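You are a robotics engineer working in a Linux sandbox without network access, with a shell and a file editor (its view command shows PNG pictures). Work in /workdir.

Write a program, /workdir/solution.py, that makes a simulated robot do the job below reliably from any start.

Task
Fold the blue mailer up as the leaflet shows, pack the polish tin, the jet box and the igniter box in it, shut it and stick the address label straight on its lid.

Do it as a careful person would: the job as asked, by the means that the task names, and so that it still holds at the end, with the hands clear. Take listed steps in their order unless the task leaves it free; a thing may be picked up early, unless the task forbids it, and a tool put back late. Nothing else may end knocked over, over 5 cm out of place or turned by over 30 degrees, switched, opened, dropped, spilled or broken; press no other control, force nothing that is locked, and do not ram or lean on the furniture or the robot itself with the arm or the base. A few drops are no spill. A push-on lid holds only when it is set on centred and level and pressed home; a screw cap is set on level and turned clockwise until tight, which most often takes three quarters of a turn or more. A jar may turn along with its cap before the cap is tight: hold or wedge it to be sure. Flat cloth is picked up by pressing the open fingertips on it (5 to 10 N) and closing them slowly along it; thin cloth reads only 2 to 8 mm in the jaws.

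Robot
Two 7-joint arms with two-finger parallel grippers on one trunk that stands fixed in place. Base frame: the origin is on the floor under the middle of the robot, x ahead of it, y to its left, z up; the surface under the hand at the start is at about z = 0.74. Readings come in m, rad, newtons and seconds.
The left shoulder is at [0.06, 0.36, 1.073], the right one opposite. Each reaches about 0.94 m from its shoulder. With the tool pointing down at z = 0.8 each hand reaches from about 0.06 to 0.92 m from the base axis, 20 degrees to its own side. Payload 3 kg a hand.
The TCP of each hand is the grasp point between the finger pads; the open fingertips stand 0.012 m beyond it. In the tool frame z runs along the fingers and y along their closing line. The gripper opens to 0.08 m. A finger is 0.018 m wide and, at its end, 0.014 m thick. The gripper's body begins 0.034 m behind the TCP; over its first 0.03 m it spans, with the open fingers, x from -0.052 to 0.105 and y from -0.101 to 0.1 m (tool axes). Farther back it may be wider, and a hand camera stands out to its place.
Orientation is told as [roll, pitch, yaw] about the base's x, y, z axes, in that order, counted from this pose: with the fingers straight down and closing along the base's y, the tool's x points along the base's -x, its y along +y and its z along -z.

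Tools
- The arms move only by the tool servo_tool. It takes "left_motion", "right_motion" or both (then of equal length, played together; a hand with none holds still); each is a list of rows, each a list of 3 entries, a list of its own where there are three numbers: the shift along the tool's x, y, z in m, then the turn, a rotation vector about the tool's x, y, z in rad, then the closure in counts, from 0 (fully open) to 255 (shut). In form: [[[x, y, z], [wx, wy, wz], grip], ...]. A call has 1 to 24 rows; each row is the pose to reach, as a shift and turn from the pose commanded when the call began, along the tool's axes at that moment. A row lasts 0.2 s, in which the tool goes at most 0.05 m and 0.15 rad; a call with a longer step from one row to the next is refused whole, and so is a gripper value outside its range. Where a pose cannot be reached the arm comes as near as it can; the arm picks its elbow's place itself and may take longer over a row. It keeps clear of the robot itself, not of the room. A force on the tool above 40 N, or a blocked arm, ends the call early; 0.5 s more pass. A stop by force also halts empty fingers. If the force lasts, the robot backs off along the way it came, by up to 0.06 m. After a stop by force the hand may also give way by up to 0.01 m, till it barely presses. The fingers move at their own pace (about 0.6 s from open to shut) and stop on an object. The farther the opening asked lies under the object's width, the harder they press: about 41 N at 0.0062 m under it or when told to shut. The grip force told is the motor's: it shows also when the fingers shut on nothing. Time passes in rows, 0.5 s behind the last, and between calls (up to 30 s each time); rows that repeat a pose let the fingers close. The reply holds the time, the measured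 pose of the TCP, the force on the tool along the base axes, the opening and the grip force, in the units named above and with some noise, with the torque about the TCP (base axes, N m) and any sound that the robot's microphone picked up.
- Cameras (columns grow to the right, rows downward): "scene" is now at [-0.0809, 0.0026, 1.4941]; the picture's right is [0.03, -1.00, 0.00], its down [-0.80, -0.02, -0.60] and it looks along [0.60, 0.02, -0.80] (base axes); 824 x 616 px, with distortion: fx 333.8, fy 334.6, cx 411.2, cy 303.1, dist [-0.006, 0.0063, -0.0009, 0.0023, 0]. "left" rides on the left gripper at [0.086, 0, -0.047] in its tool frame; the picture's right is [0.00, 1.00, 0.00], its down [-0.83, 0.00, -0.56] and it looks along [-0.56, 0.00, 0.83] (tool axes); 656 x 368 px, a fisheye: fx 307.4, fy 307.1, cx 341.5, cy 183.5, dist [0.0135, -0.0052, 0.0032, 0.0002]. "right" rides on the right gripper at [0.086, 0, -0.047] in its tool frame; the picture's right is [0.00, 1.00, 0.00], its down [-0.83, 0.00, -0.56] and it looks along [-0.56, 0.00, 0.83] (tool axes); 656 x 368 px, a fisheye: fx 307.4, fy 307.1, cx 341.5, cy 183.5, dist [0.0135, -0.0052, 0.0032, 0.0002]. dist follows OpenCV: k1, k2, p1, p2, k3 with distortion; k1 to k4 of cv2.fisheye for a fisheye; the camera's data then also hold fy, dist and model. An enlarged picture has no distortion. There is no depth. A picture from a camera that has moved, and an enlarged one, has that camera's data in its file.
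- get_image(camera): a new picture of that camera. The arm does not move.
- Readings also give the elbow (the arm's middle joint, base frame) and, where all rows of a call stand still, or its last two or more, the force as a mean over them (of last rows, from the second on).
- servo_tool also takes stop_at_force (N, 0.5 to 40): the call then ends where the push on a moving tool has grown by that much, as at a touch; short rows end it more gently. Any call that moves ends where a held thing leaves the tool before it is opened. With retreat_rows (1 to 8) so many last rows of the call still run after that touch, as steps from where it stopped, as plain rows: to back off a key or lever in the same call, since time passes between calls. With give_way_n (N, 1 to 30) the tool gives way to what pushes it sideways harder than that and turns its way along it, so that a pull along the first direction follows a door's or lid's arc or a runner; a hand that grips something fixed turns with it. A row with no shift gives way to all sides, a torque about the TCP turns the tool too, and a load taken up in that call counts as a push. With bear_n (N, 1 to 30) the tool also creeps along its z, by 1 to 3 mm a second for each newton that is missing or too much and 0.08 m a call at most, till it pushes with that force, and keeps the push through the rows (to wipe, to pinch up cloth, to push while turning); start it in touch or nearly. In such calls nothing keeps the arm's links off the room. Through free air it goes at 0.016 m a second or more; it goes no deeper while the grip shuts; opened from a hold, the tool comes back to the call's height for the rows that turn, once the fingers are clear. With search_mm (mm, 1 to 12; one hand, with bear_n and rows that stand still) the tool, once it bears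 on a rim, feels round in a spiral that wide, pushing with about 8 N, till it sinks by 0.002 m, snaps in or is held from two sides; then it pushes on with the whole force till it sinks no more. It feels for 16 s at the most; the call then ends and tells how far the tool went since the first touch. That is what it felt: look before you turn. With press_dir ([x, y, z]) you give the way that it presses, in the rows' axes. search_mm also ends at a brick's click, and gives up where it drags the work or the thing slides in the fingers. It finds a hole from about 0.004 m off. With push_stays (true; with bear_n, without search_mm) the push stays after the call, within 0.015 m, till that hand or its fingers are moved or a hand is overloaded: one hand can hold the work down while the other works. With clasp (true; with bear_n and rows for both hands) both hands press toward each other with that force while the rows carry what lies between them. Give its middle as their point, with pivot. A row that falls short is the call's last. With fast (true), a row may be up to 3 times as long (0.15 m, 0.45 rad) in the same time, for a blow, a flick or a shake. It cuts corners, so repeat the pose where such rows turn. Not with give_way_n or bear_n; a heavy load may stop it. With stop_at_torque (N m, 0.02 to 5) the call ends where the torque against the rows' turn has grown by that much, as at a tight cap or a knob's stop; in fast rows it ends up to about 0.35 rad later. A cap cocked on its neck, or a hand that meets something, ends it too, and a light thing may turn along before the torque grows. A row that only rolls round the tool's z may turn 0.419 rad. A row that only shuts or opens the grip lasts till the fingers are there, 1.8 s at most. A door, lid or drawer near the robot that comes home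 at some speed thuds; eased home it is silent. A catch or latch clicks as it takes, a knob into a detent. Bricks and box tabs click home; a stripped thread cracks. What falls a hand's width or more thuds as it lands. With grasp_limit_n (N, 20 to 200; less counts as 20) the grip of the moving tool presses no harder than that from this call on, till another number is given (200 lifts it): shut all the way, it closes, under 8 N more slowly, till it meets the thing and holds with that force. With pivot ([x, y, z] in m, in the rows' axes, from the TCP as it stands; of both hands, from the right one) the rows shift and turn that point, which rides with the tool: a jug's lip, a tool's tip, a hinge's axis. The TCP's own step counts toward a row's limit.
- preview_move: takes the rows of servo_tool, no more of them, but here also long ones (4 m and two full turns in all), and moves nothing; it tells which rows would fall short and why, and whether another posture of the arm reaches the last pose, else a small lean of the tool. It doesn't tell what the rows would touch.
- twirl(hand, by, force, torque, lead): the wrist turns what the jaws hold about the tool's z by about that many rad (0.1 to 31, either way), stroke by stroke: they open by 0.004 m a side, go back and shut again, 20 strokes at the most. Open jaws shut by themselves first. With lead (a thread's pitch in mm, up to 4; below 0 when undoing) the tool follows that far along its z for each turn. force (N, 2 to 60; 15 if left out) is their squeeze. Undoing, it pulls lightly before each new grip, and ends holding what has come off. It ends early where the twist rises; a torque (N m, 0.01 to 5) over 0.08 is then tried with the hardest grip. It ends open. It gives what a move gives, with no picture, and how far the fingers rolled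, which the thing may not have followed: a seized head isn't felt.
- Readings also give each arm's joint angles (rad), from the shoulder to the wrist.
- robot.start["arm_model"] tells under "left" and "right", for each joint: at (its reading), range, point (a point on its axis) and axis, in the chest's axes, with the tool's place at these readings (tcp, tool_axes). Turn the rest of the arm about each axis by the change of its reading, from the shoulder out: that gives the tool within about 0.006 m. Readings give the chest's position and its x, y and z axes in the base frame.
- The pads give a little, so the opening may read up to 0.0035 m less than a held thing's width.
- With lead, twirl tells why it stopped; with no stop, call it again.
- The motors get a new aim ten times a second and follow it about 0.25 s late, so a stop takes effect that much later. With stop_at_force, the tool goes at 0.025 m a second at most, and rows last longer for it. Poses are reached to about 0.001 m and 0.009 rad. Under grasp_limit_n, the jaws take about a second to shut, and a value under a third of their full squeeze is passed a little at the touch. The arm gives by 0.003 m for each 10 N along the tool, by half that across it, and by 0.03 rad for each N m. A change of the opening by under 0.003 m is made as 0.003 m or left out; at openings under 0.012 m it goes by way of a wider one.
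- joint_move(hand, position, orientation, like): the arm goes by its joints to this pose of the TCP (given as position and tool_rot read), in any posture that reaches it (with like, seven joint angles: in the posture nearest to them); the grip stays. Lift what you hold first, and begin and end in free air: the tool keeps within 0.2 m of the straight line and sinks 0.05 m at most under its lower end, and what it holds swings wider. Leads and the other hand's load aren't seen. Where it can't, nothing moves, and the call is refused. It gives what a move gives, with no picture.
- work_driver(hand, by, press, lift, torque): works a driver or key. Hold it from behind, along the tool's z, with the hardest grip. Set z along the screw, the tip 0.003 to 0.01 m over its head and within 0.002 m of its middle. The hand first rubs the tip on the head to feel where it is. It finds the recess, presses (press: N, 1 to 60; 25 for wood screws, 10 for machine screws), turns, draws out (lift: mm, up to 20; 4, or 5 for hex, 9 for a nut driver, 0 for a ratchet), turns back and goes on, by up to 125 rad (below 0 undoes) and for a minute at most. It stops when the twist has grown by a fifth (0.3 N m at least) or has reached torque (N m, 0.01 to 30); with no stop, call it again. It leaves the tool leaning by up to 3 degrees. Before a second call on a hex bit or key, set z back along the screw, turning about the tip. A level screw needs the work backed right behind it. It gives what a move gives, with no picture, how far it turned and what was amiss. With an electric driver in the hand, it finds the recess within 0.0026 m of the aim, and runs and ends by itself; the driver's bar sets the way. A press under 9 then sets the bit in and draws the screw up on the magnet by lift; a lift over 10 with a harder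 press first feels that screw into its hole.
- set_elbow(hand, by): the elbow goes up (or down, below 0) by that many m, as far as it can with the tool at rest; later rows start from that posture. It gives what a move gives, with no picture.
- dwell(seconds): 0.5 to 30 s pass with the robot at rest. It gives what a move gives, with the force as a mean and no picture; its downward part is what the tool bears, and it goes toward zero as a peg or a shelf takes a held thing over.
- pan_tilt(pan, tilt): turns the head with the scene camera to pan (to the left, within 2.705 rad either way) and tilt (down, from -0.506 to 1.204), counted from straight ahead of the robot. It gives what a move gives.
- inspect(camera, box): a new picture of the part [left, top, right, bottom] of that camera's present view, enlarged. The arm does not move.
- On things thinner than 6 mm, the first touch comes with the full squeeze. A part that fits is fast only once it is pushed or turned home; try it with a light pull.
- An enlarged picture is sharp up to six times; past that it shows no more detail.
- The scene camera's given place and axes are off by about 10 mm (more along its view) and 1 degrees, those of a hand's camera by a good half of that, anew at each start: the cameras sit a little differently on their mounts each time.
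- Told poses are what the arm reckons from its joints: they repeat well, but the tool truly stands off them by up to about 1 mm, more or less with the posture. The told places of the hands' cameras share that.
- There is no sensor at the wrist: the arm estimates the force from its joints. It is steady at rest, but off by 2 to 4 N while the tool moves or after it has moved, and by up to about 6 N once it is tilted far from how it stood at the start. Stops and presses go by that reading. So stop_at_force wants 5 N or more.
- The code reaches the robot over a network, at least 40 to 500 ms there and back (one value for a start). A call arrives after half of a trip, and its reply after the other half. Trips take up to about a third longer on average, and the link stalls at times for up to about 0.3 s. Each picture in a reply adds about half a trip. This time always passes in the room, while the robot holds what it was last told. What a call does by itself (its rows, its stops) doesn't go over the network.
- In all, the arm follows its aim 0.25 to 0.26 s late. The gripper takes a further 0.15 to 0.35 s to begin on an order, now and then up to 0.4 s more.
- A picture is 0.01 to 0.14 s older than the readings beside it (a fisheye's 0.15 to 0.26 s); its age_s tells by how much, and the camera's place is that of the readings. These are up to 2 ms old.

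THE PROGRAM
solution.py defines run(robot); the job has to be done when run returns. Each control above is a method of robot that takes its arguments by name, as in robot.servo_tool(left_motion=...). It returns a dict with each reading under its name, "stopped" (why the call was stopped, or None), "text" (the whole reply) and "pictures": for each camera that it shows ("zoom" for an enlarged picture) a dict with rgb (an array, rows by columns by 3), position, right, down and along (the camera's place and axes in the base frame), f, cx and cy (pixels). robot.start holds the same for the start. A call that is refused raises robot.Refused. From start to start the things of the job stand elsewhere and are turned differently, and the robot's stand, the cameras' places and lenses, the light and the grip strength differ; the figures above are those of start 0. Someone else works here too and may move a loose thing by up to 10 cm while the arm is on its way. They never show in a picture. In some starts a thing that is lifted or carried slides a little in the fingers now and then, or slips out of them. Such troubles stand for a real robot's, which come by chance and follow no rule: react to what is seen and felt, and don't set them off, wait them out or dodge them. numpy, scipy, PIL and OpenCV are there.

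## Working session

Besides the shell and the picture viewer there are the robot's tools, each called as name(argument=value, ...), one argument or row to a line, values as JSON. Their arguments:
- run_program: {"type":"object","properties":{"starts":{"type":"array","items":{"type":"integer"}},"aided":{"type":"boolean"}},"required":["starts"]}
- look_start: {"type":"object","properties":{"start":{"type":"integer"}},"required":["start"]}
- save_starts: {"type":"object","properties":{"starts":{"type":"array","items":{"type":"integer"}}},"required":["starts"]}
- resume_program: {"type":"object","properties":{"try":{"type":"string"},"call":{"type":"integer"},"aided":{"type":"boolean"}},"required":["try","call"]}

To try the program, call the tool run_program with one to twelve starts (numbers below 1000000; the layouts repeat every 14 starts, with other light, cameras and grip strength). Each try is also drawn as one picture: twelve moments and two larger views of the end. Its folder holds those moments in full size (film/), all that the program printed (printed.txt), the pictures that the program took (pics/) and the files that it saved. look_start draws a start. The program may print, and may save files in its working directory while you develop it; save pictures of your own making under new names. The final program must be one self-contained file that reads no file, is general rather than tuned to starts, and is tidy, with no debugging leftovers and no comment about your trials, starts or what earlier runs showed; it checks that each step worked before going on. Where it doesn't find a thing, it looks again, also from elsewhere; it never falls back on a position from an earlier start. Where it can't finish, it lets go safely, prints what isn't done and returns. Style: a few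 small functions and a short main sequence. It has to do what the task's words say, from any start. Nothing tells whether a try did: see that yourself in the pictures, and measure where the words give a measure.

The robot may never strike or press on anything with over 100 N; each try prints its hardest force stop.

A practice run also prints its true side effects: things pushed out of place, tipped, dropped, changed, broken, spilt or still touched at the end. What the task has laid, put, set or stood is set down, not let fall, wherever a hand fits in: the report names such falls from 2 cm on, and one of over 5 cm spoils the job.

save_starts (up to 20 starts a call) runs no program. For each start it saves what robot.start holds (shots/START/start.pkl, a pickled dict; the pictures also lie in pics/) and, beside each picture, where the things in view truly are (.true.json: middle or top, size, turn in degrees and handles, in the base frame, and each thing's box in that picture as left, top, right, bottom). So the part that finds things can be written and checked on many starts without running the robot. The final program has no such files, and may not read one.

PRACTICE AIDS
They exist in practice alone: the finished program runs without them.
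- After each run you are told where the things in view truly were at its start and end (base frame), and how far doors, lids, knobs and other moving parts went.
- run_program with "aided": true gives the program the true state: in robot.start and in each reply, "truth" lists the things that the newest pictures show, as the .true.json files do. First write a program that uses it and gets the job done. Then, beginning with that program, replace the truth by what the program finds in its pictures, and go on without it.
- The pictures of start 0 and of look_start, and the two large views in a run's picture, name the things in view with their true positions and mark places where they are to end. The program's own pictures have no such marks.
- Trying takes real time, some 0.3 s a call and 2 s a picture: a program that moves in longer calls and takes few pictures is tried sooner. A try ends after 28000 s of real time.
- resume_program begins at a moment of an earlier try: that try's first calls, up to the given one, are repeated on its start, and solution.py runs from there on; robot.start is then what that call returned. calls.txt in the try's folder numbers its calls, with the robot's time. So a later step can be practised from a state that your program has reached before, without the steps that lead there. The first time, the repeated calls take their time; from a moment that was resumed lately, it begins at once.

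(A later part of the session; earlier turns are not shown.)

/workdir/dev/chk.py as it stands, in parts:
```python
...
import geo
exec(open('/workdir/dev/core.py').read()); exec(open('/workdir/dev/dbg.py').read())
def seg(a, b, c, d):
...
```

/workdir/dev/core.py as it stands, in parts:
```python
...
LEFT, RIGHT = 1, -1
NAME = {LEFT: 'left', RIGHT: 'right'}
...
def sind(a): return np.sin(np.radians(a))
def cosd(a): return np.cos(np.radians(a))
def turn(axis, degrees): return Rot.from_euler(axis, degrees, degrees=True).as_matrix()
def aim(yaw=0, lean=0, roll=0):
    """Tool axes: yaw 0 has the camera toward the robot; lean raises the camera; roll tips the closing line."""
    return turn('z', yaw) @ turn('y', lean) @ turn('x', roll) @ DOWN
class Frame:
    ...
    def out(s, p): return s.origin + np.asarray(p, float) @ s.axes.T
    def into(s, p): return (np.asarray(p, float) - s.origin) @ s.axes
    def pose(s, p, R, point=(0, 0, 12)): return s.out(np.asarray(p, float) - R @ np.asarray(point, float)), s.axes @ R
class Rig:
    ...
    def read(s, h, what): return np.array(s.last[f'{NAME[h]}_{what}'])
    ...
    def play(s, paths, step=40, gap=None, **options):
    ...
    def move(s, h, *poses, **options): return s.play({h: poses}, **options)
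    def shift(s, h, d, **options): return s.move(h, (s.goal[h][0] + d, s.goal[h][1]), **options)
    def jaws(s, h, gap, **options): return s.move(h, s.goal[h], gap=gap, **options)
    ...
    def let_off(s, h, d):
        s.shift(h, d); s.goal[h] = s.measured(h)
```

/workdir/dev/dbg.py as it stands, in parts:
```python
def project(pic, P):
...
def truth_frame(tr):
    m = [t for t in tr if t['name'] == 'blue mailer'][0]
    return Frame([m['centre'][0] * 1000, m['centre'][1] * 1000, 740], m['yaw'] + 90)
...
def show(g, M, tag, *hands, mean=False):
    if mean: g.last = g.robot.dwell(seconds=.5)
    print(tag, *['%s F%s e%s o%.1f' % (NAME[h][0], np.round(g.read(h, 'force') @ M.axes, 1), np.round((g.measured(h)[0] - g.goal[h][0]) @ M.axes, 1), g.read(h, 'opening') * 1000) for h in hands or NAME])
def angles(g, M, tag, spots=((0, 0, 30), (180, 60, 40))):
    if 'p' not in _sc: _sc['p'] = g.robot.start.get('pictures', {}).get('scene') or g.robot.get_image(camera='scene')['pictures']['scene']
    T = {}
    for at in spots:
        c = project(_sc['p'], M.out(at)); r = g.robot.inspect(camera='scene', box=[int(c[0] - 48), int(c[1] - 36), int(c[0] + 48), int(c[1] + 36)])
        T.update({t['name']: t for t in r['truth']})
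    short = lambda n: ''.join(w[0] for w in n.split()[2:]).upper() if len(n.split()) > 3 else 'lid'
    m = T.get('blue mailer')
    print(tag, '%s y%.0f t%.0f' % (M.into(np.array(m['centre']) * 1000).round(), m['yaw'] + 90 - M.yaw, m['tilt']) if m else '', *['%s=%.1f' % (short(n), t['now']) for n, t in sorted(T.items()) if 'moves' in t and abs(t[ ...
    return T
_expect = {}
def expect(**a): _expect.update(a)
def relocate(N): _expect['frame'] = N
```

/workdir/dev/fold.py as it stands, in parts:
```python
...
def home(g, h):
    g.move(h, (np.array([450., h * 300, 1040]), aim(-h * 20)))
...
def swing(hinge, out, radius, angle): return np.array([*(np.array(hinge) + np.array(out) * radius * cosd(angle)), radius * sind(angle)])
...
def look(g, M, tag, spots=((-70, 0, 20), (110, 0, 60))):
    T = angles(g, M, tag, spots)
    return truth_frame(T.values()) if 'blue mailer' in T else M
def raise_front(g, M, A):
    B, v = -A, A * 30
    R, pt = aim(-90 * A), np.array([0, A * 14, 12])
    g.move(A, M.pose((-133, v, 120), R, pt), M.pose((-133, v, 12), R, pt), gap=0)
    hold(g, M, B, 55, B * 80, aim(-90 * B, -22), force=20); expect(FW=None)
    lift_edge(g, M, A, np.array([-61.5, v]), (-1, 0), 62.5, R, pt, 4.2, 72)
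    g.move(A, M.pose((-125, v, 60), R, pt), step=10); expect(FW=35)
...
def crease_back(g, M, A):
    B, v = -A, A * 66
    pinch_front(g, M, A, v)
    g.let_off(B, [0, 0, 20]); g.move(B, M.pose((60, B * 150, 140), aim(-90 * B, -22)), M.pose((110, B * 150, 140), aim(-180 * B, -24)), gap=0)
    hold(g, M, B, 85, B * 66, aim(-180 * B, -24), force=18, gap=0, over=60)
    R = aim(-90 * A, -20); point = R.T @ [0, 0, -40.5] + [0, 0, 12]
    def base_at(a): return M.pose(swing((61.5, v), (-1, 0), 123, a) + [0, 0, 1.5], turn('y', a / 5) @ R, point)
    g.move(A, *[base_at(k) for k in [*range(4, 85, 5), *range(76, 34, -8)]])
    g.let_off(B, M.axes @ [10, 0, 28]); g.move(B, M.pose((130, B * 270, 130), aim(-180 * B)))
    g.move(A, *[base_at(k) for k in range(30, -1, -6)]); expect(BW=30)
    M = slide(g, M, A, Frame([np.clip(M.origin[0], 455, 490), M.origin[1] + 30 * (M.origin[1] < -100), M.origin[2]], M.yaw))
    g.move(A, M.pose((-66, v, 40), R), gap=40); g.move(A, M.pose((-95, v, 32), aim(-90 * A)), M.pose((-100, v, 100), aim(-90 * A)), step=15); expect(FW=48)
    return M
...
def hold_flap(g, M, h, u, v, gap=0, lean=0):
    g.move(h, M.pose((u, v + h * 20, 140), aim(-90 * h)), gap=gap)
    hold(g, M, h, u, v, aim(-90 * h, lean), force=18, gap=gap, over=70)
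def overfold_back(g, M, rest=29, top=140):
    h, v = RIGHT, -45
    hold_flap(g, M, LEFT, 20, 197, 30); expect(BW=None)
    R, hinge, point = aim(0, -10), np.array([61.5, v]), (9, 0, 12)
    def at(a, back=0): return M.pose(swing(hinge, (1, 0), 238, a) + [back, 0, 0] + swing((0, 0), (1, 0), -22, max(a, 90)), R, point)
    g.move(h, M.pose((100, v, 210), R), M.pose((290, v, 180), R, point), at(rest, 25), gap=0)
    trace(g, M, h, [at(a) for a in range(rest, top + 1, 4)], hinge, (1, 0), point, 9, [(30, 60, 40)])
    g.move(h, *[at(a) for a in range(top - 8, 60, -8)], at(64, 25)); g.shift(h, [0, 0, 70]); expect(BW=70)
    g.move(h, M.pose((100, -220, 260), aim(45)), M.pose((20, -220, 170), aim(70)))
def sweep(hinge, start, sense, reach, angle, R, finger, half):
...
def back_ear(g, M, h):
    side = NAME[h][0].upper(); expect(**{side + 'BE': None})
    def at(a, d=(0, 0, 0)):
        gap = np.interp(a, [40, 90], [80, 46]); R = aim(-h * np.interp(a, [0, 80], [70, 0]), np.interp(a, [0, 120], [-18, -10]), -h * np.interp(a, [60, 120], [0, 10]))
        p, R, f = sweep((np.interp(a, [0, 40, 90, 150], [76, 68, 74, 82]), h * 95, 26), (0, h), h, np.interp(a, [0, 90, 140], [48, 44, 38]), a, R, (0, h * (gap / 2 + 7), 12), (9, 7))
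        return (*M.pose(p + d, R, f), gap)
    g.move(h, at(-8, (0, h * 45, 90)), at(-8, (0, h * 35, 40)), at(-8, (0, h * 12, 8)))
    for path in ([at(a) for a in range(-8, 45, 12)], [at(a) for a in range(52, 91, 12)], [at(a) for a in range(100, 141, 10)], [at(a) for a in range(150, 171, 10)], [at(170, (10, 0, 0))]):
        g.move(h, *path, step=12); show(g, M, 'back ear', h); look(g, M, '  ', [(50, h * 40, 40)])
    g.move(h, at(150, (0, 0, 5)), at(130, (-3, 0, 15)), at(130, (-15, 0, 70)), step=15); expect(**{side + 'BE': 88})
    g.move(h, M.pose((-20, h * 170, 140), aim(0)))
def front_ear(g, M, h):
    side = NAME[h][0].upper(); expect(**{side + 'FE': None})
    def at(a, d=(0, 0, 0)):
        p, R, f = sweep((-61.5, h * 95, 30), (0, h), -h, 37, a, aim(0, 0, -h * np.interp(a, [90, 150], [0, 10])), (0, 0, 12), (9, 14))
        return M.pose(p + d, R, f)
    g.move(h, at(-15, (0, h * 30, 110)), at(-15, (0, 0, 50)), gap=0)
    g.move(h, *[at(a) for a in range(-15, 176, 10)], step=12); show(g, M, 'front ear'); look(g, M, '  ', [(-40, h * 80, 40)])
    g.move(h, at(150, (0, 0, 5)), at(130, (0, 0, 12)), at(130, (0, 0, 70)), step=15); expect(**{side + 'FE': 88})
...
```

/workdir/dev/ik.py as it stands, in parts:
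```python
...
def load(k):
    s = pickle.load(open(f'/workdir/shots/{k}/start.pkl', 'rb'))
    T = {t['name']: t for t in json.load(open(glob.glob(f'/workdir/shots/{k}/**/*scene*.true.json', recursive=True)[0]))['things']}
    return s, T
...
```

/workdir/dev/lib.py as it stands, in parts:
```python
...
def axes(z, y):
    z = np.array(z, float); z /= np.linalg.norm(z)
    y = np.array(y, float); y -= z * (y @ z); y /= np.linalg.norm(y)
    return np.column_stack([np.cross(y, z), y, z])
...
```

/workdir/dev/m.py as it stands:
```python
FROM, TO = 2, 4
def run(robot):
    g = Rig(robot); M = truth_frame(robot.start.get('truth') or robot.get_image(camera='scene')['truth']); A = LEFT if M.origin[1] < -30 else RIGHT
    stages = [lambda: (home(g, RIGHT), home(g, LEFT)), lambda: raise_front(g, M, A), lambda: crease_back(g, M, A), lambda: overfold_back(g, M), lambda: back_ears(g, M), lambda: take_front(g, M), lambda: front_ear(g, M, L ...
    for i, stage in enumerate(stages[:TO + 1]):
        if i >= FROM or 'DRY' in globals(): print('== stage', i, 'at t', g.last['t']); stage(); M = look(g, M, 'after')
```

View /workdir/a.png

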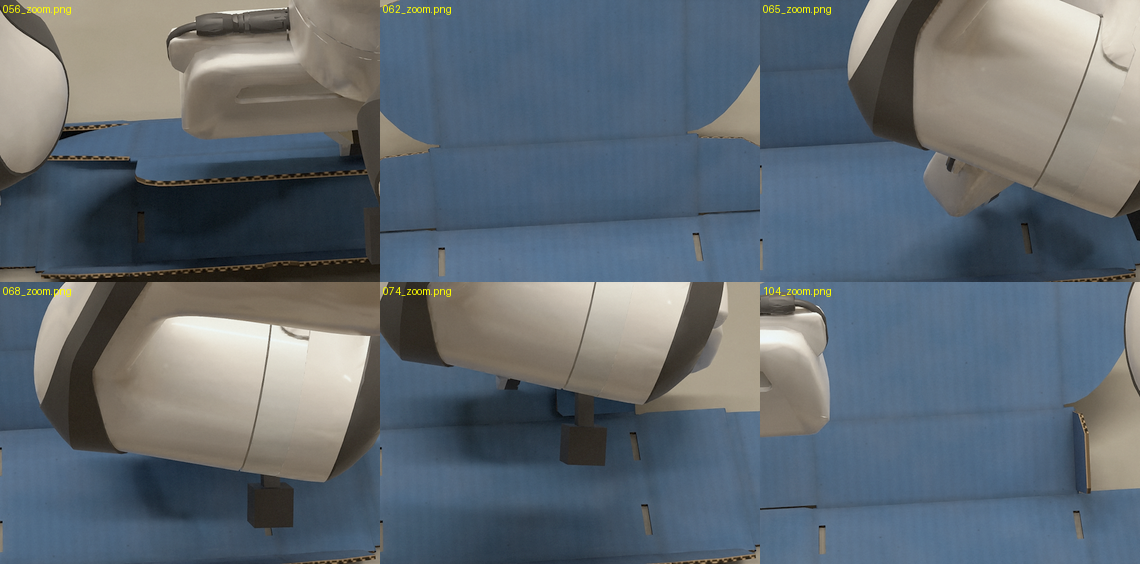

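```bash
cd /workdir; cat > dev/t.py <<'E'
exec(open('/workdir/dev/chk.py').read())
M=Frame([459,25,740],5); out=[]
for n in ('062','104'):
    pic=json.load(open(f'/workdir/runs/052_start0/pics/{n}_zoom.json')); im=cv2.imread(f'/workdir/runs/052_start0/pics/{n}_zoom.png')
    pic={k:np.array(v) if isinstance(v,list) else v for k,v in pic.items()}
    for b,c in ((0,(255,255,255)),(42,(0,0,255)),(55,(0,255,0)),(68,(0,255,255))):
        P=np.array([[61.5+63*cosd(b)*(b>0),v,1.5+63*sind(b)] for v in (-95,95)]); q=project(pic,M.out(P)).round().astype(int); cv2.line(im,tuple(q[0]),tuple(q[1]),c,1)
    out.append(cv2.resize(im,None,fx=.7,fy=.7,interpolation=cv2.INTER_AREA))
cv2.imwrite('a.png',np.hstack(out))
E
python3 dev/t.py
```

```text
(no output)
```

View /workdir/a.png

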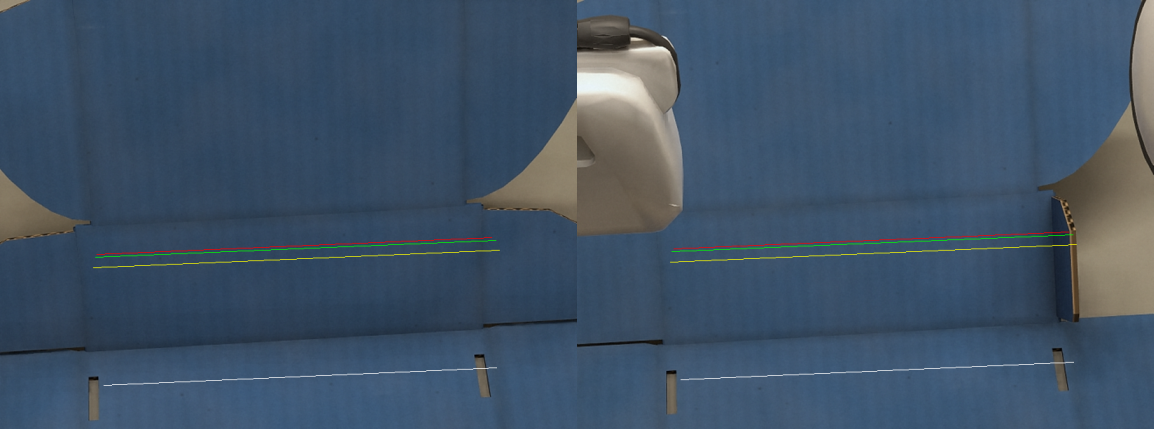

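```bash
cd /workdir; cat > dev/t.py <<'E'
exec(open('/workdir/dev/chk.py').read())
M=Frame([509,34,740],17); out=[]
for n in ('067',):
    pic=json.load(open(f'/workdir/runs/051_start0/pics/{n}_zoom.json')); im=cv2.imread(f'/workdir/runs/051_start0/pics/{n}_zoom.png')
    pic={k:np.array(v) if isinstance(v,list) else v for k,v in pic.items()}
    for b,c in ((0,(255,255,255)),(60,(0,0,255)),(70,(0,255,0)),(80,(0,255,255)),(90,(255,0,255))):
        P=np.array([[61.5+63*cosd(b)*(b>0),v,1.5+63*sind(b)] for v in (-95,95)]); q=(project(pic,M.out(P))+[-20,-52]).round().astype(int); cv2.line(im,tuple(q[0]),tuple(q[1]),c,1)
    out.append(im)
cv2.imwrite('a.png',np.hstack(out))
E
python3 dev/t.py
```

```text
(no output)
```

View /workdir/a.png

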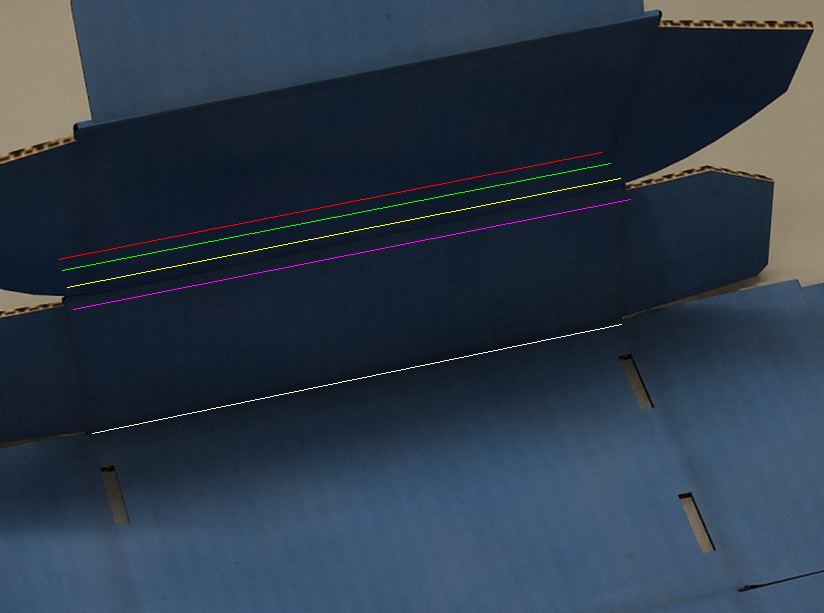

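```bash
cd /workdir; sed -n 56,64p runs/052_start0/calls.txt; cat > dev/e7.py <<'E'
def run(robot):
    g = Rig(robot); M = Frame([459, 25, 740], 5); h, v = RIGHT, -70
    R, hinge = aim(90), np.array([61.5, v])
    def at(a, side, back=0): return M.pose(swing(hinge, (1, 0), 220, a) + [back, 0, 0], R, (0, -14 * side, 12))
    def see(tag): angles(g, M, tag, [(50, 40, 40), (110, 40, 130)])
    see('start')
    g.move(h, M.pose((20, -150, 300), R), M.pose((110, v, 270), R), gap=0)
    def back(a):
        p = swing(hinge, (1, 0), 232, a); return M.pose(p + [-2, 0, 0], R, (0, -14, 12))
    g.move(h, back(75))
    for a in (57, 50, 40):
        g.move(h, *[back(k) for k in range(70, a, -4)], back(a), step=10); see('back %d' % a)
        g.move(h, *[back(k) for k in range(a, 72, 4)], step=10); see('  free')
    g.shift(h, [0, 0, 40])
    def fwd(a, b=0): return M.pose(swing(hinge, (1, 0), 238, a) + [b, 0, 0] + swing((0, 0), (1, 0), -22, max(a, 90)), R, (0, 14, 12))
    g.move(h, M.pose((290, v, 230), R), fwd(38, 20))
    for a in (60, 90, 110):
        g.move(h, *[fwd(k) for k in range(38, a, 4)], fwd(a)); see('fwd %d' % a)
        g.move(h, *[fwd(k) for k in range(a, 36, -4)]); see('  free')
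E
./mk dev/fold.py dev/e7.py
```

```text
56 89.0 s inspect
57 90.2 s servo_tool
58 90.2 s inspect
59 91.0 s servo_tool
60 91.1 s inspect
61 93.3 s servo_tool
62 94.8 s servo_tool
63 95.6 s servo_tool
64 96.7 s servo_tool
```

```bash
cd /workdir; awk '$2>77 && $2<86' runs/052_start0/calls.txt; head -3 runs/052_start0/calls.txt; wc -l runs/052_start0/calls.txt
```

```text
45 77.2 s servo_tool
46 78.2 s servo_tool
47 80.8 s servo_tool
48 80.9 s inspect
49 81.0 s inspect
50 82.8 s servo_tool
51 85.2 s servo_tool
52 85.2 s inspect
1 2.2 s servo_tool
2 3.7 s servo_tool
3 6.9 s servo_tool
85 runs/052_start0/calls.txt
```

resume_program(
  try="052_start0",
  call=47,
  aided=true,
)

```text
start 0: the program ran to its end; ended at 128 s after 43 calls; force stops 0; side effects: kit box left inner is still touched; picture: runs/053_start0/film.png
truly, at the start (base frame, m): blue mailer middle [0.424, 0.026, 0.741], turned -85.0 degrees; polish tin middle [0.383, 0.353, 0.757], turned -48.0 degrees; blue mailer inside top [0.428, 0.027, 0.743], turned -85.0 degrees; jet box middle [0.42, 0.427, 0.757], turned 4.0 degrees; igniter box middle [0.484, 0.385, 0.757], turned -91.0 degrees; address label middle [0.516, -0.352, 0.815], turned -70.0 degrees; spares board middle [0.492, 0.386, 0.744], turned -87.0 degrees; blue mailer back wall middle [0.517, 0.034, 0.741], turned to -0.0 degrees (shut 90.0, open 0.0); blue mailer right back ear middle [0.526, -0.088, 0.741], turned to 0.0 degrees (shut 90.0, open 0.0); blue mailer right outer wall middle [0.435, -0.103, 0.741], turned to 0.0 degrees (shut 90.0, open 0.0); blue mailer right wall top middle [0.438, -0.138, 0.741], turned to 0.0 degrees (shut 90.0, open 0.0); blue mailer right lid wing middle [0.618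, -0.069, 0.741], turned to 0.0 degrees (shut 90.0, open 0.0); blue mailer lid middle [0.608, 0.041, 0.741], turned to -0.0 degrees (shut 90.0, open 0.0); blue mailer right inner wall middle [0.44, -0.172, 0.741], turned to 0.0 degrees (shut 90.0, open 0.0); blue mailer front wall middle [0.332, 0.019, 0.741], turned to 0.0 degrees (shut 90.0, open 0.0); blue mailer right front ear middle [0.343, -0.103, 0.741], turned to -0.0 degrees (shut 90.0, open 0.0)
truly, at the end (base frame, m): blue mailer middle [0.458, 0.025, 0.742], turned -85.0 degrees; polish tin middle [0.383, 0.353, 0.757], turned -48.0 degrees; blue mailer inside top [0.462, 0.026, 0.743], turned -85.0 degrees; jet box middle [0.42, 0.427, 0.757], turned 4.0 degrees; igniter box middle [0.484, 0.385, 0.757], turned -91.0 degrees; address label middle [0.516, -0.352, 0.815], turned -70.0 degrees; blue mailer left inner wall middle [0.44, 0.223, 0.741], turned to 0.5 degrees (shut 90.0, open 0.0); blue mailer left wall top middle [0.443, 0.189, 0.741], turned to -0.4 degrees (shut 90.0, open 0.0); blue mailer left outer wall middle [0.446, 0.155, 0.742], turned to -0.0 degrees (shut 90.0, open 0.0); blue mailer tuck flap middle [0.669, 0.045, 0.889], turned to 0.3 degrees (shut 90.0, open 0.0); blue mailer left back ear middle [0.529, 0.155, 0.763], turned to 0.3 degrees (shut 90.0, open 0.0); blue mailer left front ear middle [0.367, 0.14, 0.765], turned to 0.5 degrees (shut 90.0, open 0.0); blue mailer right lid wing middle [0.617, -0.071, 0.829], turned to 0.0 degrees (shut 90.0, open 0.0); blue mailer lid middle [0.607, 0.039, 0.828], turned to -1.3 degrees (shut 90.0, open 0.0); spares board middle [0.492, 0.386, 0.744], turned -87.0 degrees; blue mailer left lid wing middle [0.597, 0.149, 0.829],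 turned to 0.5 degrees (shut 90.0, open 0.0)
truly, parts that move: blue mailer back wall turns from 90 (shut) to 0 (open) degrees: -0 at the start, -0 to 35.8 on the way, 28.5 at the end; blue mailer right back ear turns from 90 (shut) to 0 (open) degrees: 0 at the start, 0 to 0 on the way, 0 at the end; blue mailer right outer wall turns from 90 (shut) to 0 (open) degrees: 0 at the start, 0 to 0.3 on the way, 0 at the end; blue mailer right wall top turns from 90 (shut) to 0 (open) degrees: 0 at the start, 0 to 0 on the way, -0 at the end; blue mailer right lid wing turns from 90 (shut) to 0 (open) degrees: 0 at the start, 0 to 0 on the way, 0 at the end; blue mailer lid turns from 90 (shut) to 0 (open) degrees: -0 at the start, -1.4 to 8.6 on the way, -1.3 at the end; blue mailer right inner wall turns from 90 (shut) to 0 (open) degrees: 0 at the start, 0 to 0 on the way, -0 at the end; blue mailer front wall turns from 90 (shut) to 0 (open) degrees: 0 at the start, 0 to 89.3 on the way, 51 at the end
start [-1.  0.  2.] y0 t0
back 57 [-1.  0.  2.] y0 t0 TF=1.3
  free [-1.  0.  2.] y0 t0 TF=1.3
back 50 [-1.  0.  2.] y0 t0 TF=1.1
  free [-1.  0.  2.] y0 t0 TF=1.1
back 40 [-1.  0.  2.] y0 t0 lid=-1.1 TF=0.9
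  free [-1.  0.  2.] y0 t0 lid=-1.1 TF=0.8
fwd 60 [-1.  0.  2.] y0 t0 TF=0.8
  free [-1.  0.  2.] y0 t0 lid=-1.2 TF=0.6
fwd 90 [-1.  0.  2.] y0 t0 lid=2.7
  free [-1.  0.  2.] y0 t0 lid=-1.4
fwd 110 [-1.  0.  2.] y0 t0 lid=3.8
  free [-1.  0.  2.] y0 t0 lid=-1.3
```

```bash
cd /workdir; python3 - <<'E'
s=open('dev/dbg.py').read()
s=s.replace("    m = T.get('blue mailer')\n","""    m = T.get('blue mailer')
    for n in ('lid', 'left lid wing', 'right lid wing', 'tuck flap'):
        if m and 'blue mailer ' + n in T and 'blue mailer back wall' not in T:
            c = truth_frame([m]).into(np.array(T['blue mailer ' + n]['centre']) * 1000); tag += ' (%s at %.1f)' % (n, np.degrees(np.arctan2(c[2] - 1.5, c[0] - 61.5))); break
""")
open('dev/dbg.py','w').write(s)
s=open('dev/e7.py').read()
s=s.replace("[(50, 40, 40), (110, 40, 130)]","[(60, 40, 40), (130, 40, 130)]").replace("for a in (60, 90, 110):","for a in (90, 125):")
open('dev/e7.py','w').write(s)
E
./mk dev/fold.py dev/e7.py; python3 - <<'E'
import json,glob
for f in sorted(glob.glob('/workdir/runs/053_start0/pics/*true.json'))[:3]: print(f,[t['name'] for t in json.load(open(f))['things']])
E
ls runs/053_start0/pics | head -5
```

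```text
062_scene.json
062_scene.png
063_zoom.json
063_zoom.png
064_zoom.json
```

resume_program(
  try="052_start0",
  call=47,
  aided=true,
)

```text
start 0: the program ran to its end; ended at 125 s after 37 calls; force stops 0; side effects: kit box left inner is still touched; picture: runs/054_start0/film.png
truly, at the start (base frame, m): blue mailer middle [0.424, 0.026, 0.741], turned -85.0 degrees; polish tin middle [0.383, 0.353, 0.757], turned -48.0 degrees; blue mailer inside top [0.428, 0.027, 0.743], turned -85.0 degrees; jet box middle [0.42, 0.427, 0.757], turned 4.0 degrees; igniter box middle [0.484, 0.385, 0.757], turned -91.0 degrees; address label middle [0.516, -0.352, 0.815], turned -70.0 degrees; spares board middle [0.492, 0.386, 0.744], turned -87.0 degrees; blue mailer back wall middle [0.517, 0.034, 0.741], turned to -0.0 degrees (shut 90.0, open 0.0); blue mailer right back ear middle [0.526, -0.088, 0.741], turned to 0.0 degrees (shut 90.0, open 0.0); blue mailer right outer wall middle [0.435, -0.103, 0.741], turned to 0.0 degrees (shut 90.0, open 0.0); blue mailer right wall top middle [0.438, -0.138, 0.741], turned to 0.0 degrees (shut 90.0, open 0.0); blue mailer right lid wing middle [0.618, -0.069, 0.741], turned to 0.0 degrees (shut 90.0, open 0.0); blue mailer lid middle [0.608, 0.041, 0.741], turned to -0.0 degrees (shut 90.0, open 0.0); blue mailer right inner wall middle [0.44, -0.172, 0.741], turned to 0.0 degrees (shut 90.0, open 0.0); blue mailer front wall middle [0.332, 0.019, 0.741], turned to 0.0 degrees (shut 90.0, open 0.0); blue mailer right front ear middle [0.343, -0.103, 0.741], turned to -0.0 degrees (shut 90.0, open 0.0)
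truly, at the end (base frame, m): blue mailer middle [0.458, 0.025, 0.742], turned -85.0 degrees; polish tin middle [0.383, 0.353, 0.757], turned -48.0 degrees; blue mailer inside top [0.462, 0.026, 0.743], turned -85.0 degrees; jet box middle [0.42, 0.427, 0.757], turned 4.0 degrees; igniter box middle [0.484, 0.385, 0.757], turned -91.0 degrees; address label middle [0.516, -0.352, 0.815], turned -70.0 degrees; blue mailer left inner wall middle [0.44, 0.223, 0.741], turned to 0.5 degrees (shut 90.0, open 0.0); blue mailer left wall top middle [0.443, 0.189, 0.741], turned to -0.4 degrees (shut 90.0, open 0.0); blue mailer left outer wall middle [0.446, 0.155, 0.742], turned to -0.0 degrees (shut 90.0, open 0.0); blue mailer tuck flap middle [0.672, 0.045, 0.886], turned to 0.3 degrees (shut 90.0, open 0.0); blue mailer left back ear middle [0.53, 0.155, 0.763], turned to 0.3 degrees (shut 90.0, open 0.0); blue mailer left front ear middle [0.367, 0.14, 0.765], turned to 0.5 degrees (shut 90.0, open 0.0); blue mailer right lid wing middle [0.619, -0.071, 0.827], turned to 0.0 degrees (shut 90.0, open 0.0); blue mailer lid middle [0.608, 0.039, 0.826], turned to -1.5 degrees (shut 90.0, open 0.0); spares board middle [0.492, 0.386, 0.744], turned -87.0 degrees; blue mailer left lid wing middle [0.599, 0.149, 0.827], turned to 0.5 degrees (shut 90.0, open 0.0)
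truly, parts that move: blue mailer back wall turns from 90 (shut) to 0 (open) degrees: -0 at the start, -0 to -0 on the way, -0 at the end; blue mailer right back ear turns from 90 (shut) to 0 (open) degrees: 0 at the start, 0 to 0 on the way, 0 at the end; blue mailer right outer wall turns from 90 (shut) to 0 (open) degrees: 0 at the start, 0 to 0 on the way, 0 at the end; blue mailer right wall top turns from 90 (shut) to 0 (open) degrees: 0 at the start, 0 to 0 on the way, 0 at the end; blue mailer right lid wing turns from 90 (shut) to 0 (open) degrees: 0 at the start, 0 to 0 on the way, 0 at the end; blue mailer lid turns from 90 (shut) to 0 (open) degrees: -0 at the start, -1.5 to 5.1 on the way, -1.5 at the end; blue mailer right inner wall turns from 90 (shut) to 0 (open) degrees: 0 at the start, 0 to 0 on the way, -0 at the end; blue mailer front wall turns from 90 (shut) to 0 (open) degrees: 0 at the start, 0 to 0 on the way, 0 at the end
start (left lid wing at 61.8) [-1.  0.  2.] y0 t0
back 57 (lid at 56.4) [-1.  0.  2.] y0 t0 TF=1.3
  free (lid at 56.4) [-1.  0.  2.] y0 t0 TF=1.3
back 50 (lid at 49.4) [-1.  0.  2.] y0 t0 TF=1.1
  free (lid at 49.4) [-1.  0.  2.] y0 t0 TF=1.1
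back 40 (lid at 39.5) [-1.  0.  2.] y0 t0 lid=-1.0 TF=0.9
  free (lid at 41.5) [-1.  0.  2.] y0 t0 lid=-1.0 TF=0.9
fwd 90 (lid at 90.1) [-1.  0.  2.] y0 t0 lid=2.8 TF=0.8
  free (lid at 44.8) [-1.  0.  2.] y0 t0 lid=-1.3
fwd 125 (lid at 124.0) [-1.  0.  2.] y0 t0 lid=5.1 TF=0.6
  free (lid at 43.5) [-1.  0.  2.] y0 t0 lid=-1.5
```

```bash
cd /workdir
python3 - <<'E'
s=open('dev/core.py').read()
s=s.replace("    def pose(s, p, R, point","""    def tilted(s, v, degrees):
        N = Frame(s.origin, s.yaw); N.axes = s.axes @ turn('x', degrees); N.origin = s.out((0, v, 0)) - N.axes @ [0, v, 0]; return N
    def carry(s, N, pose): return N.out(s.into(pose[0])), N.axes @ s.axes.T @ pose[1]
    def pose(s, p, R, point""")
open('dev/core.py','w').write(s)
s=open('dev/fold.py').read()
a=s.index('def front_ear')
s=s[:a]+'''def overfold_front(g, M, h, top=168):
    R, hinge, point = aim(0), np.array([-61.5, h * 30]), (-9, 0, 12); expect(FW=None)
    def at(a): return M.pose((swing(hinge, (-1, 0), 62.5, a) - [1.5, 0, 17] if a <= 90 else swing(hinge, (-1, 0), 46, a - 2) + [0, 0, 1.5]), R, point)
    g.move(h, M.pose((-125, h * 30, 130), R, point), M.pose((-125, h * 30, 30), R, point), gap=0)
    g.move(h, *[at(a) for a in range(45, 136, 9)], step=12)
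    for a in range(144, top + 1, 6):
        g.move(h, at(a), step=2); show(g, M, a); look(g, M, '  ', [(-30, -h * 30, 20)])
        if g.read(h, 'force')[2] > 22: break
    g.move(h, *[at(a) for a in range(150, 70, -9)], M.pose((-95, h * 30, 110), R, point), step=12); expect(FW=83); look(g, M, 'rest', [(-60, -h * 30, 30)])
def front_ear(g, M, h):
    side = NAME[h][0].upper(); expect(**{side + 'FE': None})
    def at(u, v, gap=46, z=30): return (*M.pose((u, h * v, z), aim(-90 * h, -6)), gap)
    g.move(h, at(-120, 140, z=110), at(-120, 140))
    g.move(h, at(-80, 135), at(-58, 122), at(-52, 104), at(-53, 68), at(-56, 68, 28), at(-59.5, 68, 14), at(-59.5, 68, 14), step=10)
    g.jaws(h, 6); show(g, M, 'front ear', h); look(g, M, '  ', [(-60, h * 20, 40)])
    g.jaws(h, 46); g.move(h, at(-53, 68), at(-53, 106), at(-60, 124), at(-60, 124, z=110), step=12); expect(**{side + 'FE': 88})
def leave(g, h): g.let_off(h, [0, 0, 20]); g.shift(h, [0, 0, 110])
def take_flap(g, M, h, rest):
    """Set the lid upright by its tuck flap, grip that and press the mailer on the table with it."""
    v, R = h * 48, aim(-90 * h, -20); expect(BW=None)
    def at(a, d=(0, 0, 0)): return M.pose(swing((61.5, v), (1, 0), 238, a) + [0, 0, -18] + d, R, (0, h * 25, 12))
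    g.move(h, M.pose((60, h * 200, 280), R), at(rest, (22, 0, 50)), at(rest, (22, 0, 0)), gap=50)
    g.move(h, *[at(a) for a in range(rest, 90, 5)], M.pose((61.5 - 23, v, 206), R))
    g.move(h, (*M.pose((61.5 - 13, v, 206), R), 30), (*M.pose((61.5 - 5, v, 206), R), 14), (*M.pose((61.5 - 5, v, 206), R), 14), (*M.pose((61.5, v, 206), R), 0), step=6); g.jaws(h, 0); expect(BW=90)
    g.shift(h, [0, 0, -3.5]); show(g, M, 'flap')
def side_wall(g, M, h, tilt=13):
    side = NAME[h][0].upper(); held = g.goal[-h]; expect(**{side + 'OW': None})
    def tilted(a): return M.tilted(-h * 98, h * a)
    def finger(p, roll, gap=0, across=14, up=0): return p, aim(0, 0, -h * roll), (0, -h * (gap / 2 + across), 12 - up)
    def rising(a, N=M): return N.pose(*finger(swing((0, h * 98.3), (0, h), np.interp(a, [0, 45, 90], [131.7, 133, 131]), a) + [0, 0, 1.5], np.interp(a, [0, 90], [30, 15]), up=12))
    def folding(a, gap):
        p = swing((0, h * 98.3), (0, h), np.interp(a, [90, 180], [54, 47]), a - 2) + [0, 0, 64.6]
        return (*M.pose(*finger(p, np.interp(a, [90, 150], [15, 8]), gap, np.interp(a, [150, 175], [14, 4]))), gap)
    def tucking(a):
        p = swing((0, h * 91.5), (0, h), 41, a - 2) + [0, 0, 64.6]; gap = max(103 - h * p[1], 13)
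        return (*M.pose(*finger(p, np.interp(a, [180, 230], [8, 0]), gap, 0)), gap)
    g.move(-h, *[M.carry(tilted(a), held) for a in range(0, tilt + 1)][1::4], M.carry(tilted(tilt), held)); show(g, M, 'tilted'); look(g, M, '  ', [(0, h * 100, 40)])
    N = tilted(tilt); p, R = rising(-7, N)
    g.move(h, (p + M.axes @ [0, h * 30, 110], R), (p + M.axes @ [0, h * 22, 0], R), (p, R), gap=0)
    g.move(h, *[rising(a, N) for a in range(-4, 25, 4)], step=8); show(g, M, 'caught'); look(g, M, '  ', [(0, h * 100, 40)])
    steps = np.linspace(0, 1, 6)[1:]
    g.play({h: [rising(24 + 26 * k, tilted(tilt * (1 - k))) for k in steps], -h: [M.carry(tilted(tilt * (1 - k)), held) for k in steps]}); show(g, M, 'level'); look(g, M, '  ', [(0, h * 60, 40)])
    for path in ([rising(a) for a in range(55, 91, 5)], [folding(a, 0) for a in range(100, 141, 10)], [folding(a, min(a - 140, 40)) for a in range(150, 181, 10)], [tucking(a) for a in range(190, 231, 10)], [tucking(a) for a in range(240, 271, 10)]):
        g.move(h, *path, step=10); show(g, M, 'wall'); look(g, M, '  ', [(0, h * 40, 40)])
    g.jaws(h, 9); show(g, M, 'shut'); look(g, M, '  ', [(0, h * 40, 40)])
    g.shift(h, [0, 0, -5], step=1.5); show(g, M, 'down'); look(g, M, '  ', [(0, h * 40, 40)])
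    g.jaws(h, 40); g.shift(h, [0, 0, 90]); g.shift(h, M.axes @ [0, h * 120, 20]); expect(**{side + 'OW': 90, side + 'WT': 90, side + 'IW': 90})
'''
s=s.replace("g.move(h, at(-8, (0, h * 45, 90)), at(-8, (0, h * 35, 40)), at(-8, (0, h * 12, 8)))","g.move(h, at(-8, (24, h * 45, 90)), at(-8, (24, h * 35, 30)), at(-8, (24, h * 30, -2)), at(-8, (24, 0, -2)))")
s=s.replace("""    for path in ([at(a) for a in range(-8, 45, 12)], [at(a) for a in range(52, 91, 12)], [at(a) for a in range(100, 141, 10)], [at(a) for a in range(150, 171, 10)], [at(170, (10, 0, 0))]):
        g.move(h, *path, step=12); show(g, M, 'back ear', h); look(g, M, '  ', [(50, h * 40, 40)])
""","""    g.move(h, *[at(a) for a in range(-8, 171, 12)], at(170, (10, 0, 0)), step=12); look(g, M, '  ', [(50, h * 40, 40)])
""").replace("expect(**{side + 'BE': 88})","expect(**{side + 'BE': 88, 'BW': 42})")
s=s.replace("g.move(h, M.pose((100, -220, 260), aim(45)), M.pose((20, -220, 170), aim(70)))","g.move(h, M.pose((0, -120, 260), aim(0)))").replace("expect(BW=70)","expect(BW=62)")
open('dev/fold.py','w').write(s)
open('dev/m.py','w').write('''FROM, TO = 4, 8
def run(robot):
    g = Rig(robot); M = truth_frame(robot.start.get('truth') or robot.get_image(camera='scene')['truth']); A = LEFT if M.origin[1] < -30 else RIGHT
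    stages = [lambda: (home(g, RIGHT), home(g, LEFT)), lambda: raise_front(g, M, A), lambda: crease_back(g, M, A), lambda: overfold_back(g, M), 
        lambda: overfold_front(g, M, RIGHT), lambda: (front_ear(g, M, RIGHT), back_ear(g, M, RIGHT)),
        lambda: (leave(g, LEFT), hold_flap(g, M, RIGHT, -35, -168, 0, -6), back_ear(g, M, LEFT), front_ear(g, M, LEFT)),
        lambda: (leave(g, RIGHT), hold_flap(g, M, LEFT, 0, 197, 30), take_flap(g, M, RIGHT, 42), leave(g, LEFT)), lambda: side_wall(g, M, LEFT)]
    for i, stage in enumerate(stages[:TO + 1]):
        if i >= FROM or 'DRY' in globals(): print('== stage', i, 'at t', g.last['t']); stage(); M = look(g, M, 'after')
''')
E
./mk dev/fold.py dev/m.py; python3 dev/dry.py 0 1 3 4 8 11 12 13 | grep -v 'raise_front\|crease_back'
```

```text
<lambda>:254>front_ear:215 r joint 0.0 j4 in 8,3,1,11,0
<lambda>:254>back_ear:199 r body/RLW 0  in 0,1,3,4,8,11,12,13
<lambda>:254>back_ear:200 r shank+/RFE -10  in 0,1,3,4,8,11,12,13
<lambda>:254>back_ear:200 r body/RFE 1  in 0,1,3,4,8,11,12,13
<lambda>:254>back_ear:200 r cam/FW 0  in 0,1,3,4,8,11,12,13
<lambda>:254>back_ear:200 r block/lid -4  in 0,1,3,4,8,11,12,13
<lambda>:254>back_ear:200 r shank-/BW 3  in 0,1,3,4,8,11,12,13
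<lambda>:255>back_ear:200 l cam/LFE 1  in 0,1,3,4,8,11,12,13
<lambda>:255>back_ear:200 arms -10 w/w in 3,1,8,0,11
<lambda>:255>back_ear:200 l cam/FW 0  in 0,1,3,4,8,11,12,13
<lambda>:255>back_ear:201 arms -5 w/w in 3,1,0,11,8
<lambda>:255>front_ear:215 l joint 0.01 j4 in 12,0,4,13,3
<lambda>:255>front_ear:218 l joint 0.23 j4 in 0
<lambda>:256>hold_flap:178 l joint 0.24 j4 in 0
<lambda>:256>side_wall:241 l joint 0.22 j4 in 0
<lambda>:254>back_ear:199 r cam/address label 1  in 3
<lambda>:253>overfold_back:186>trace:126 r joint 0.08 j4 in 8
<lambda>:253>overfold_back:187 r joint 0.12 j4 in 8
<lambda>:254>overfold_front:206 r joint 0.08 j4 in 8
<lambda>:254>overfold_front:207 r joint 0.17 j4 in 8
<lambda>:254>overfold_front:211 r joint 0.15 j4 in 8
<lambda>:254>front_ear:215 r UNREACH -45 j4 in 8
<lambda>:254>front_ear:216 r joint 0.18 j4 in 8
<lambda>:254>front_ear:218 r joint 0.13 j4 in 8
<lambda>:254>back_ear:199 r joint 0.21 j4 in 8
<lambda>:254>back_ear:202 r joint 0.24 j4 in 8
<lambda>:255>hold_flap:178 r joint 0.19 j4 in 8
<lambda>:255>hold_flap:179>hold:119 r joint 0.18 j4 in 8
<lambda>:256>leave:219 r joint 0.18 j4 in 8
<lambda>:256>take_flap:224 r joint 0.24 j4 in 8
<lambda>:255>front_ear:215 l UNREACH -60 j1 in 12
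<lambda>:255>front_ear:216 l UNREACH -73 j1 in 12
calls, rows (101, 696)
```

```bash
cd /workdir; python3 - <<'E'
s=open('dev/fold.py').read()
s=s.replace("g.move(h, at(-120, 140, z=110), at(-120, 140))\n    g.move(h, at(-80, 135), at(-58, 122),","g.move(h, at(-100, 138, 0, 110), at(-100, 138, 0))\n    g.move(h, at(-60, 134, 0), at(-58, 124),").replace("aim(-90 * h, -6)), gap)","aim(-90 * h, np.interp(v, [100, 138], [-6, 4]))), gap)")
s=s.replace("at(-58, 124), at(-52, 104)","at(-58, 124), at(-56, 120), at(-54, 116), at(-52, 104)")
s=s.replace("np.clip(M.origin[0], 455, 490)","490")
open('dev/fold.py','w').write(s)
open('dev/m.py','w').write('''FROM, TO = 2, 8
def run(robot):
    g = Rig(robot); M = truth_frame(robot.start.get('truth') or robot.get_image(camera='scene')['truth']); A = LEFT if M.origin[1] < -30 else RIGHT
    stages = [lambda: (home(g, RIGHT), home(g, LEFT)), lambda: raise_front(g, M, A), lambda: crease_back(g, M, A), lambda: overfold_back(g, M), 
        lambda: back_ear(g, M, RIGHT), lambda: (leave(g, LEFT), hold_flap(g, M, RIGHT, -35, -168, 0, -6), back_ear(g, M, LEFT)), 
        lambda: (overfold_front(g, M, LEFT), front_ear(g, M, LEFT)),
        lambda: (leave(g, RIGHT), hold_flap(g, M, LEFT, 0, 197, 30), front_ear(g, M, RIGHT), take_flap(g, M, RIGHT, 42), leave(g, LEFT)), lambda: side_wall(g, M, LEFT)]
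    for i, stage in enumerate(stages[:TO + 1]):
        if i >= FROM or 'DRY' in globals(): print('== stage', i, 'at t', g.last['t']); stage(); M = look(g, M, 'after')
''')
E
./mk dev/fold.py dev/m.py; python3 dev/dry.py 0 1 3 4 8 11 12 13 | grep -v 'raise_front'
```

```text
<lambda>:254>back_ear:199 r body/RLW 0  in 0,1,3,4,8,11,12,13
<lambda>:254>back_ear:200 r block/lid -4  in 0,1,3,4,8,11,12,13
<lambda>:254>back_ear:200 r shank-/BW 3  in 0,1,3,4,8,11,12,13
<lambda>:254>back_ear:200 arms -2 w/w in 1,3,8,11,0
<lambda>:255>overfold_front:206 arms -14 hand/w in 3,11,0,1,13,8,12
<lambda>:255>overfold_front:211 arms -18 hand/w in 11,1,3,8,0,13,12
<lambda>:255>front_ear:215 arms -8 hand/w in 3,11,1,8,0,13
<lambda>:254>back_ear:201 arms 4 w/w in 1,3,11,8
<lambda>:255>overfold_front:207 arms 13 l7/w in 8,1
<lambda>:255>overfold_front:209 arms 15 w/w in 3,13,8,1
<lambda>:256>front_ear:215 r joint 0.14 j4 in 8,1,3
<lambda>:254>back_ear:199 r cam/address label -4  in 3
<lambda>:254>back_ear:199 r stalk/address label 3  in 3
<lambda>:255>overfold_front:206 l joint 0.23 j4 in 4
<lambda>:255>front_ear:215 l joint 0.21 j4 in 12,4
<lambda>:253>crease_back:163 r joint 0.23 j4 in 8
<lambda>:253>overfold_back:186>trace:126 r joint 0.17 j4 in 8
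<lambda>:253>overfold_back:187 r joint 0.21 j4 in 8
<lambda>:256>front_ear:216 r joint 0.22 j4 in 8
calls, rows (101, 693)
```

```bash
cd /workdir; cat > dev/m.py <<'E'
FROM, TO = 2, 7
def run(robot):
    g = Rig(robot); M = truth_frame(robot.start.get('truth') or robot.get_image(camera='scene')['truth']); A = LEFT if M.origin[1] < -30 else RIGHT
    stages = [lambda: (home(g, RIGHT), home(g, LEFT)), lambda: raise_front(g, M, A), lambda: crease_back(g, M, A), lambda: overfold_back(g, M), 
        lambda: back_ear(g, M, RIGHT), lambda: (leave(g, LEFT), hold_flap(g, M, RIGHT, -35, -168, 0, -10), back_ear(g, M, LEFT)), 
        lambda: (leave(g, RIGHT), hold_flap(g, M, LEFT, 0, 197, 30), overfold_front(g, M, RIGHT)), lambda: front_ear(g, M, RIGHT), 
        lambda: (take_flap(g, M, RIGHT, 42), leave(g, LEFT)), lambda: front_ear(g, M, LEFT), lambda: side_wall(g, M, LEFT)]
    for i, stage in enumerate(stages[:99 if 'DRY' in globals() else TO + 1]):
        if i >= FROM or 'DRY' in globals(): print('== stage', i, 'at t', g.last['t']); stage(); M = look(g, M, 'after')
E
./mk dev/fold.py dev/m.py; python3 dev/dry.py 0 1 4 8 12 13 | grep -v 'raise_front'
```

```text
<lambda>:254>back_ear:199 r body/RLW 0  in 0,1,4,8,12,13
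<lambda>:254>back_ear:200 r block/lid -4  in 0,1,4,8,12,13
<lambda>:254>back_ear:200 r shank-/BW 3  in 0,1,4,8,12,13
<lambda>:254>back_ear:200 arms 6 w/w in 1,0,13
<lambda>:254>back_ear:201 arms 15 w/w in 1,13,0
<lambda>:255>overfold_front:206 arms 15 w/hand in 4,12,0,13
<lambda>:255>overfold_front:211 arms 4 w/hand in 4,12,13,0
<lambda>:255>overfold_front:206 r joint 0.15 j4 in 8,1
<lambda>:255>front_ear:215 r joint 0.14 j4 in 8,1
<lambda>:255>front_ear:215 arms 16 w/hand in 4,12
<lambda>:256>front_ear:215 l joint 0.21 j4 in 12,4
<lambda>:253>crease_back:163 r joint 0.23 j4 in 8
<lambda>:253>overfold_back:186>trace:126 r joint 0.17 j4 in 8
<lambda>:253>overfold_back:187 r joint 0.21 j4 in 8
<lambda>:255>overfold_front:211 r joint 0.25 j4 in 8
<lambda>:255>front_ear:216 r joint 0.23 j4 in 8
calls, rows (101, 710)
```

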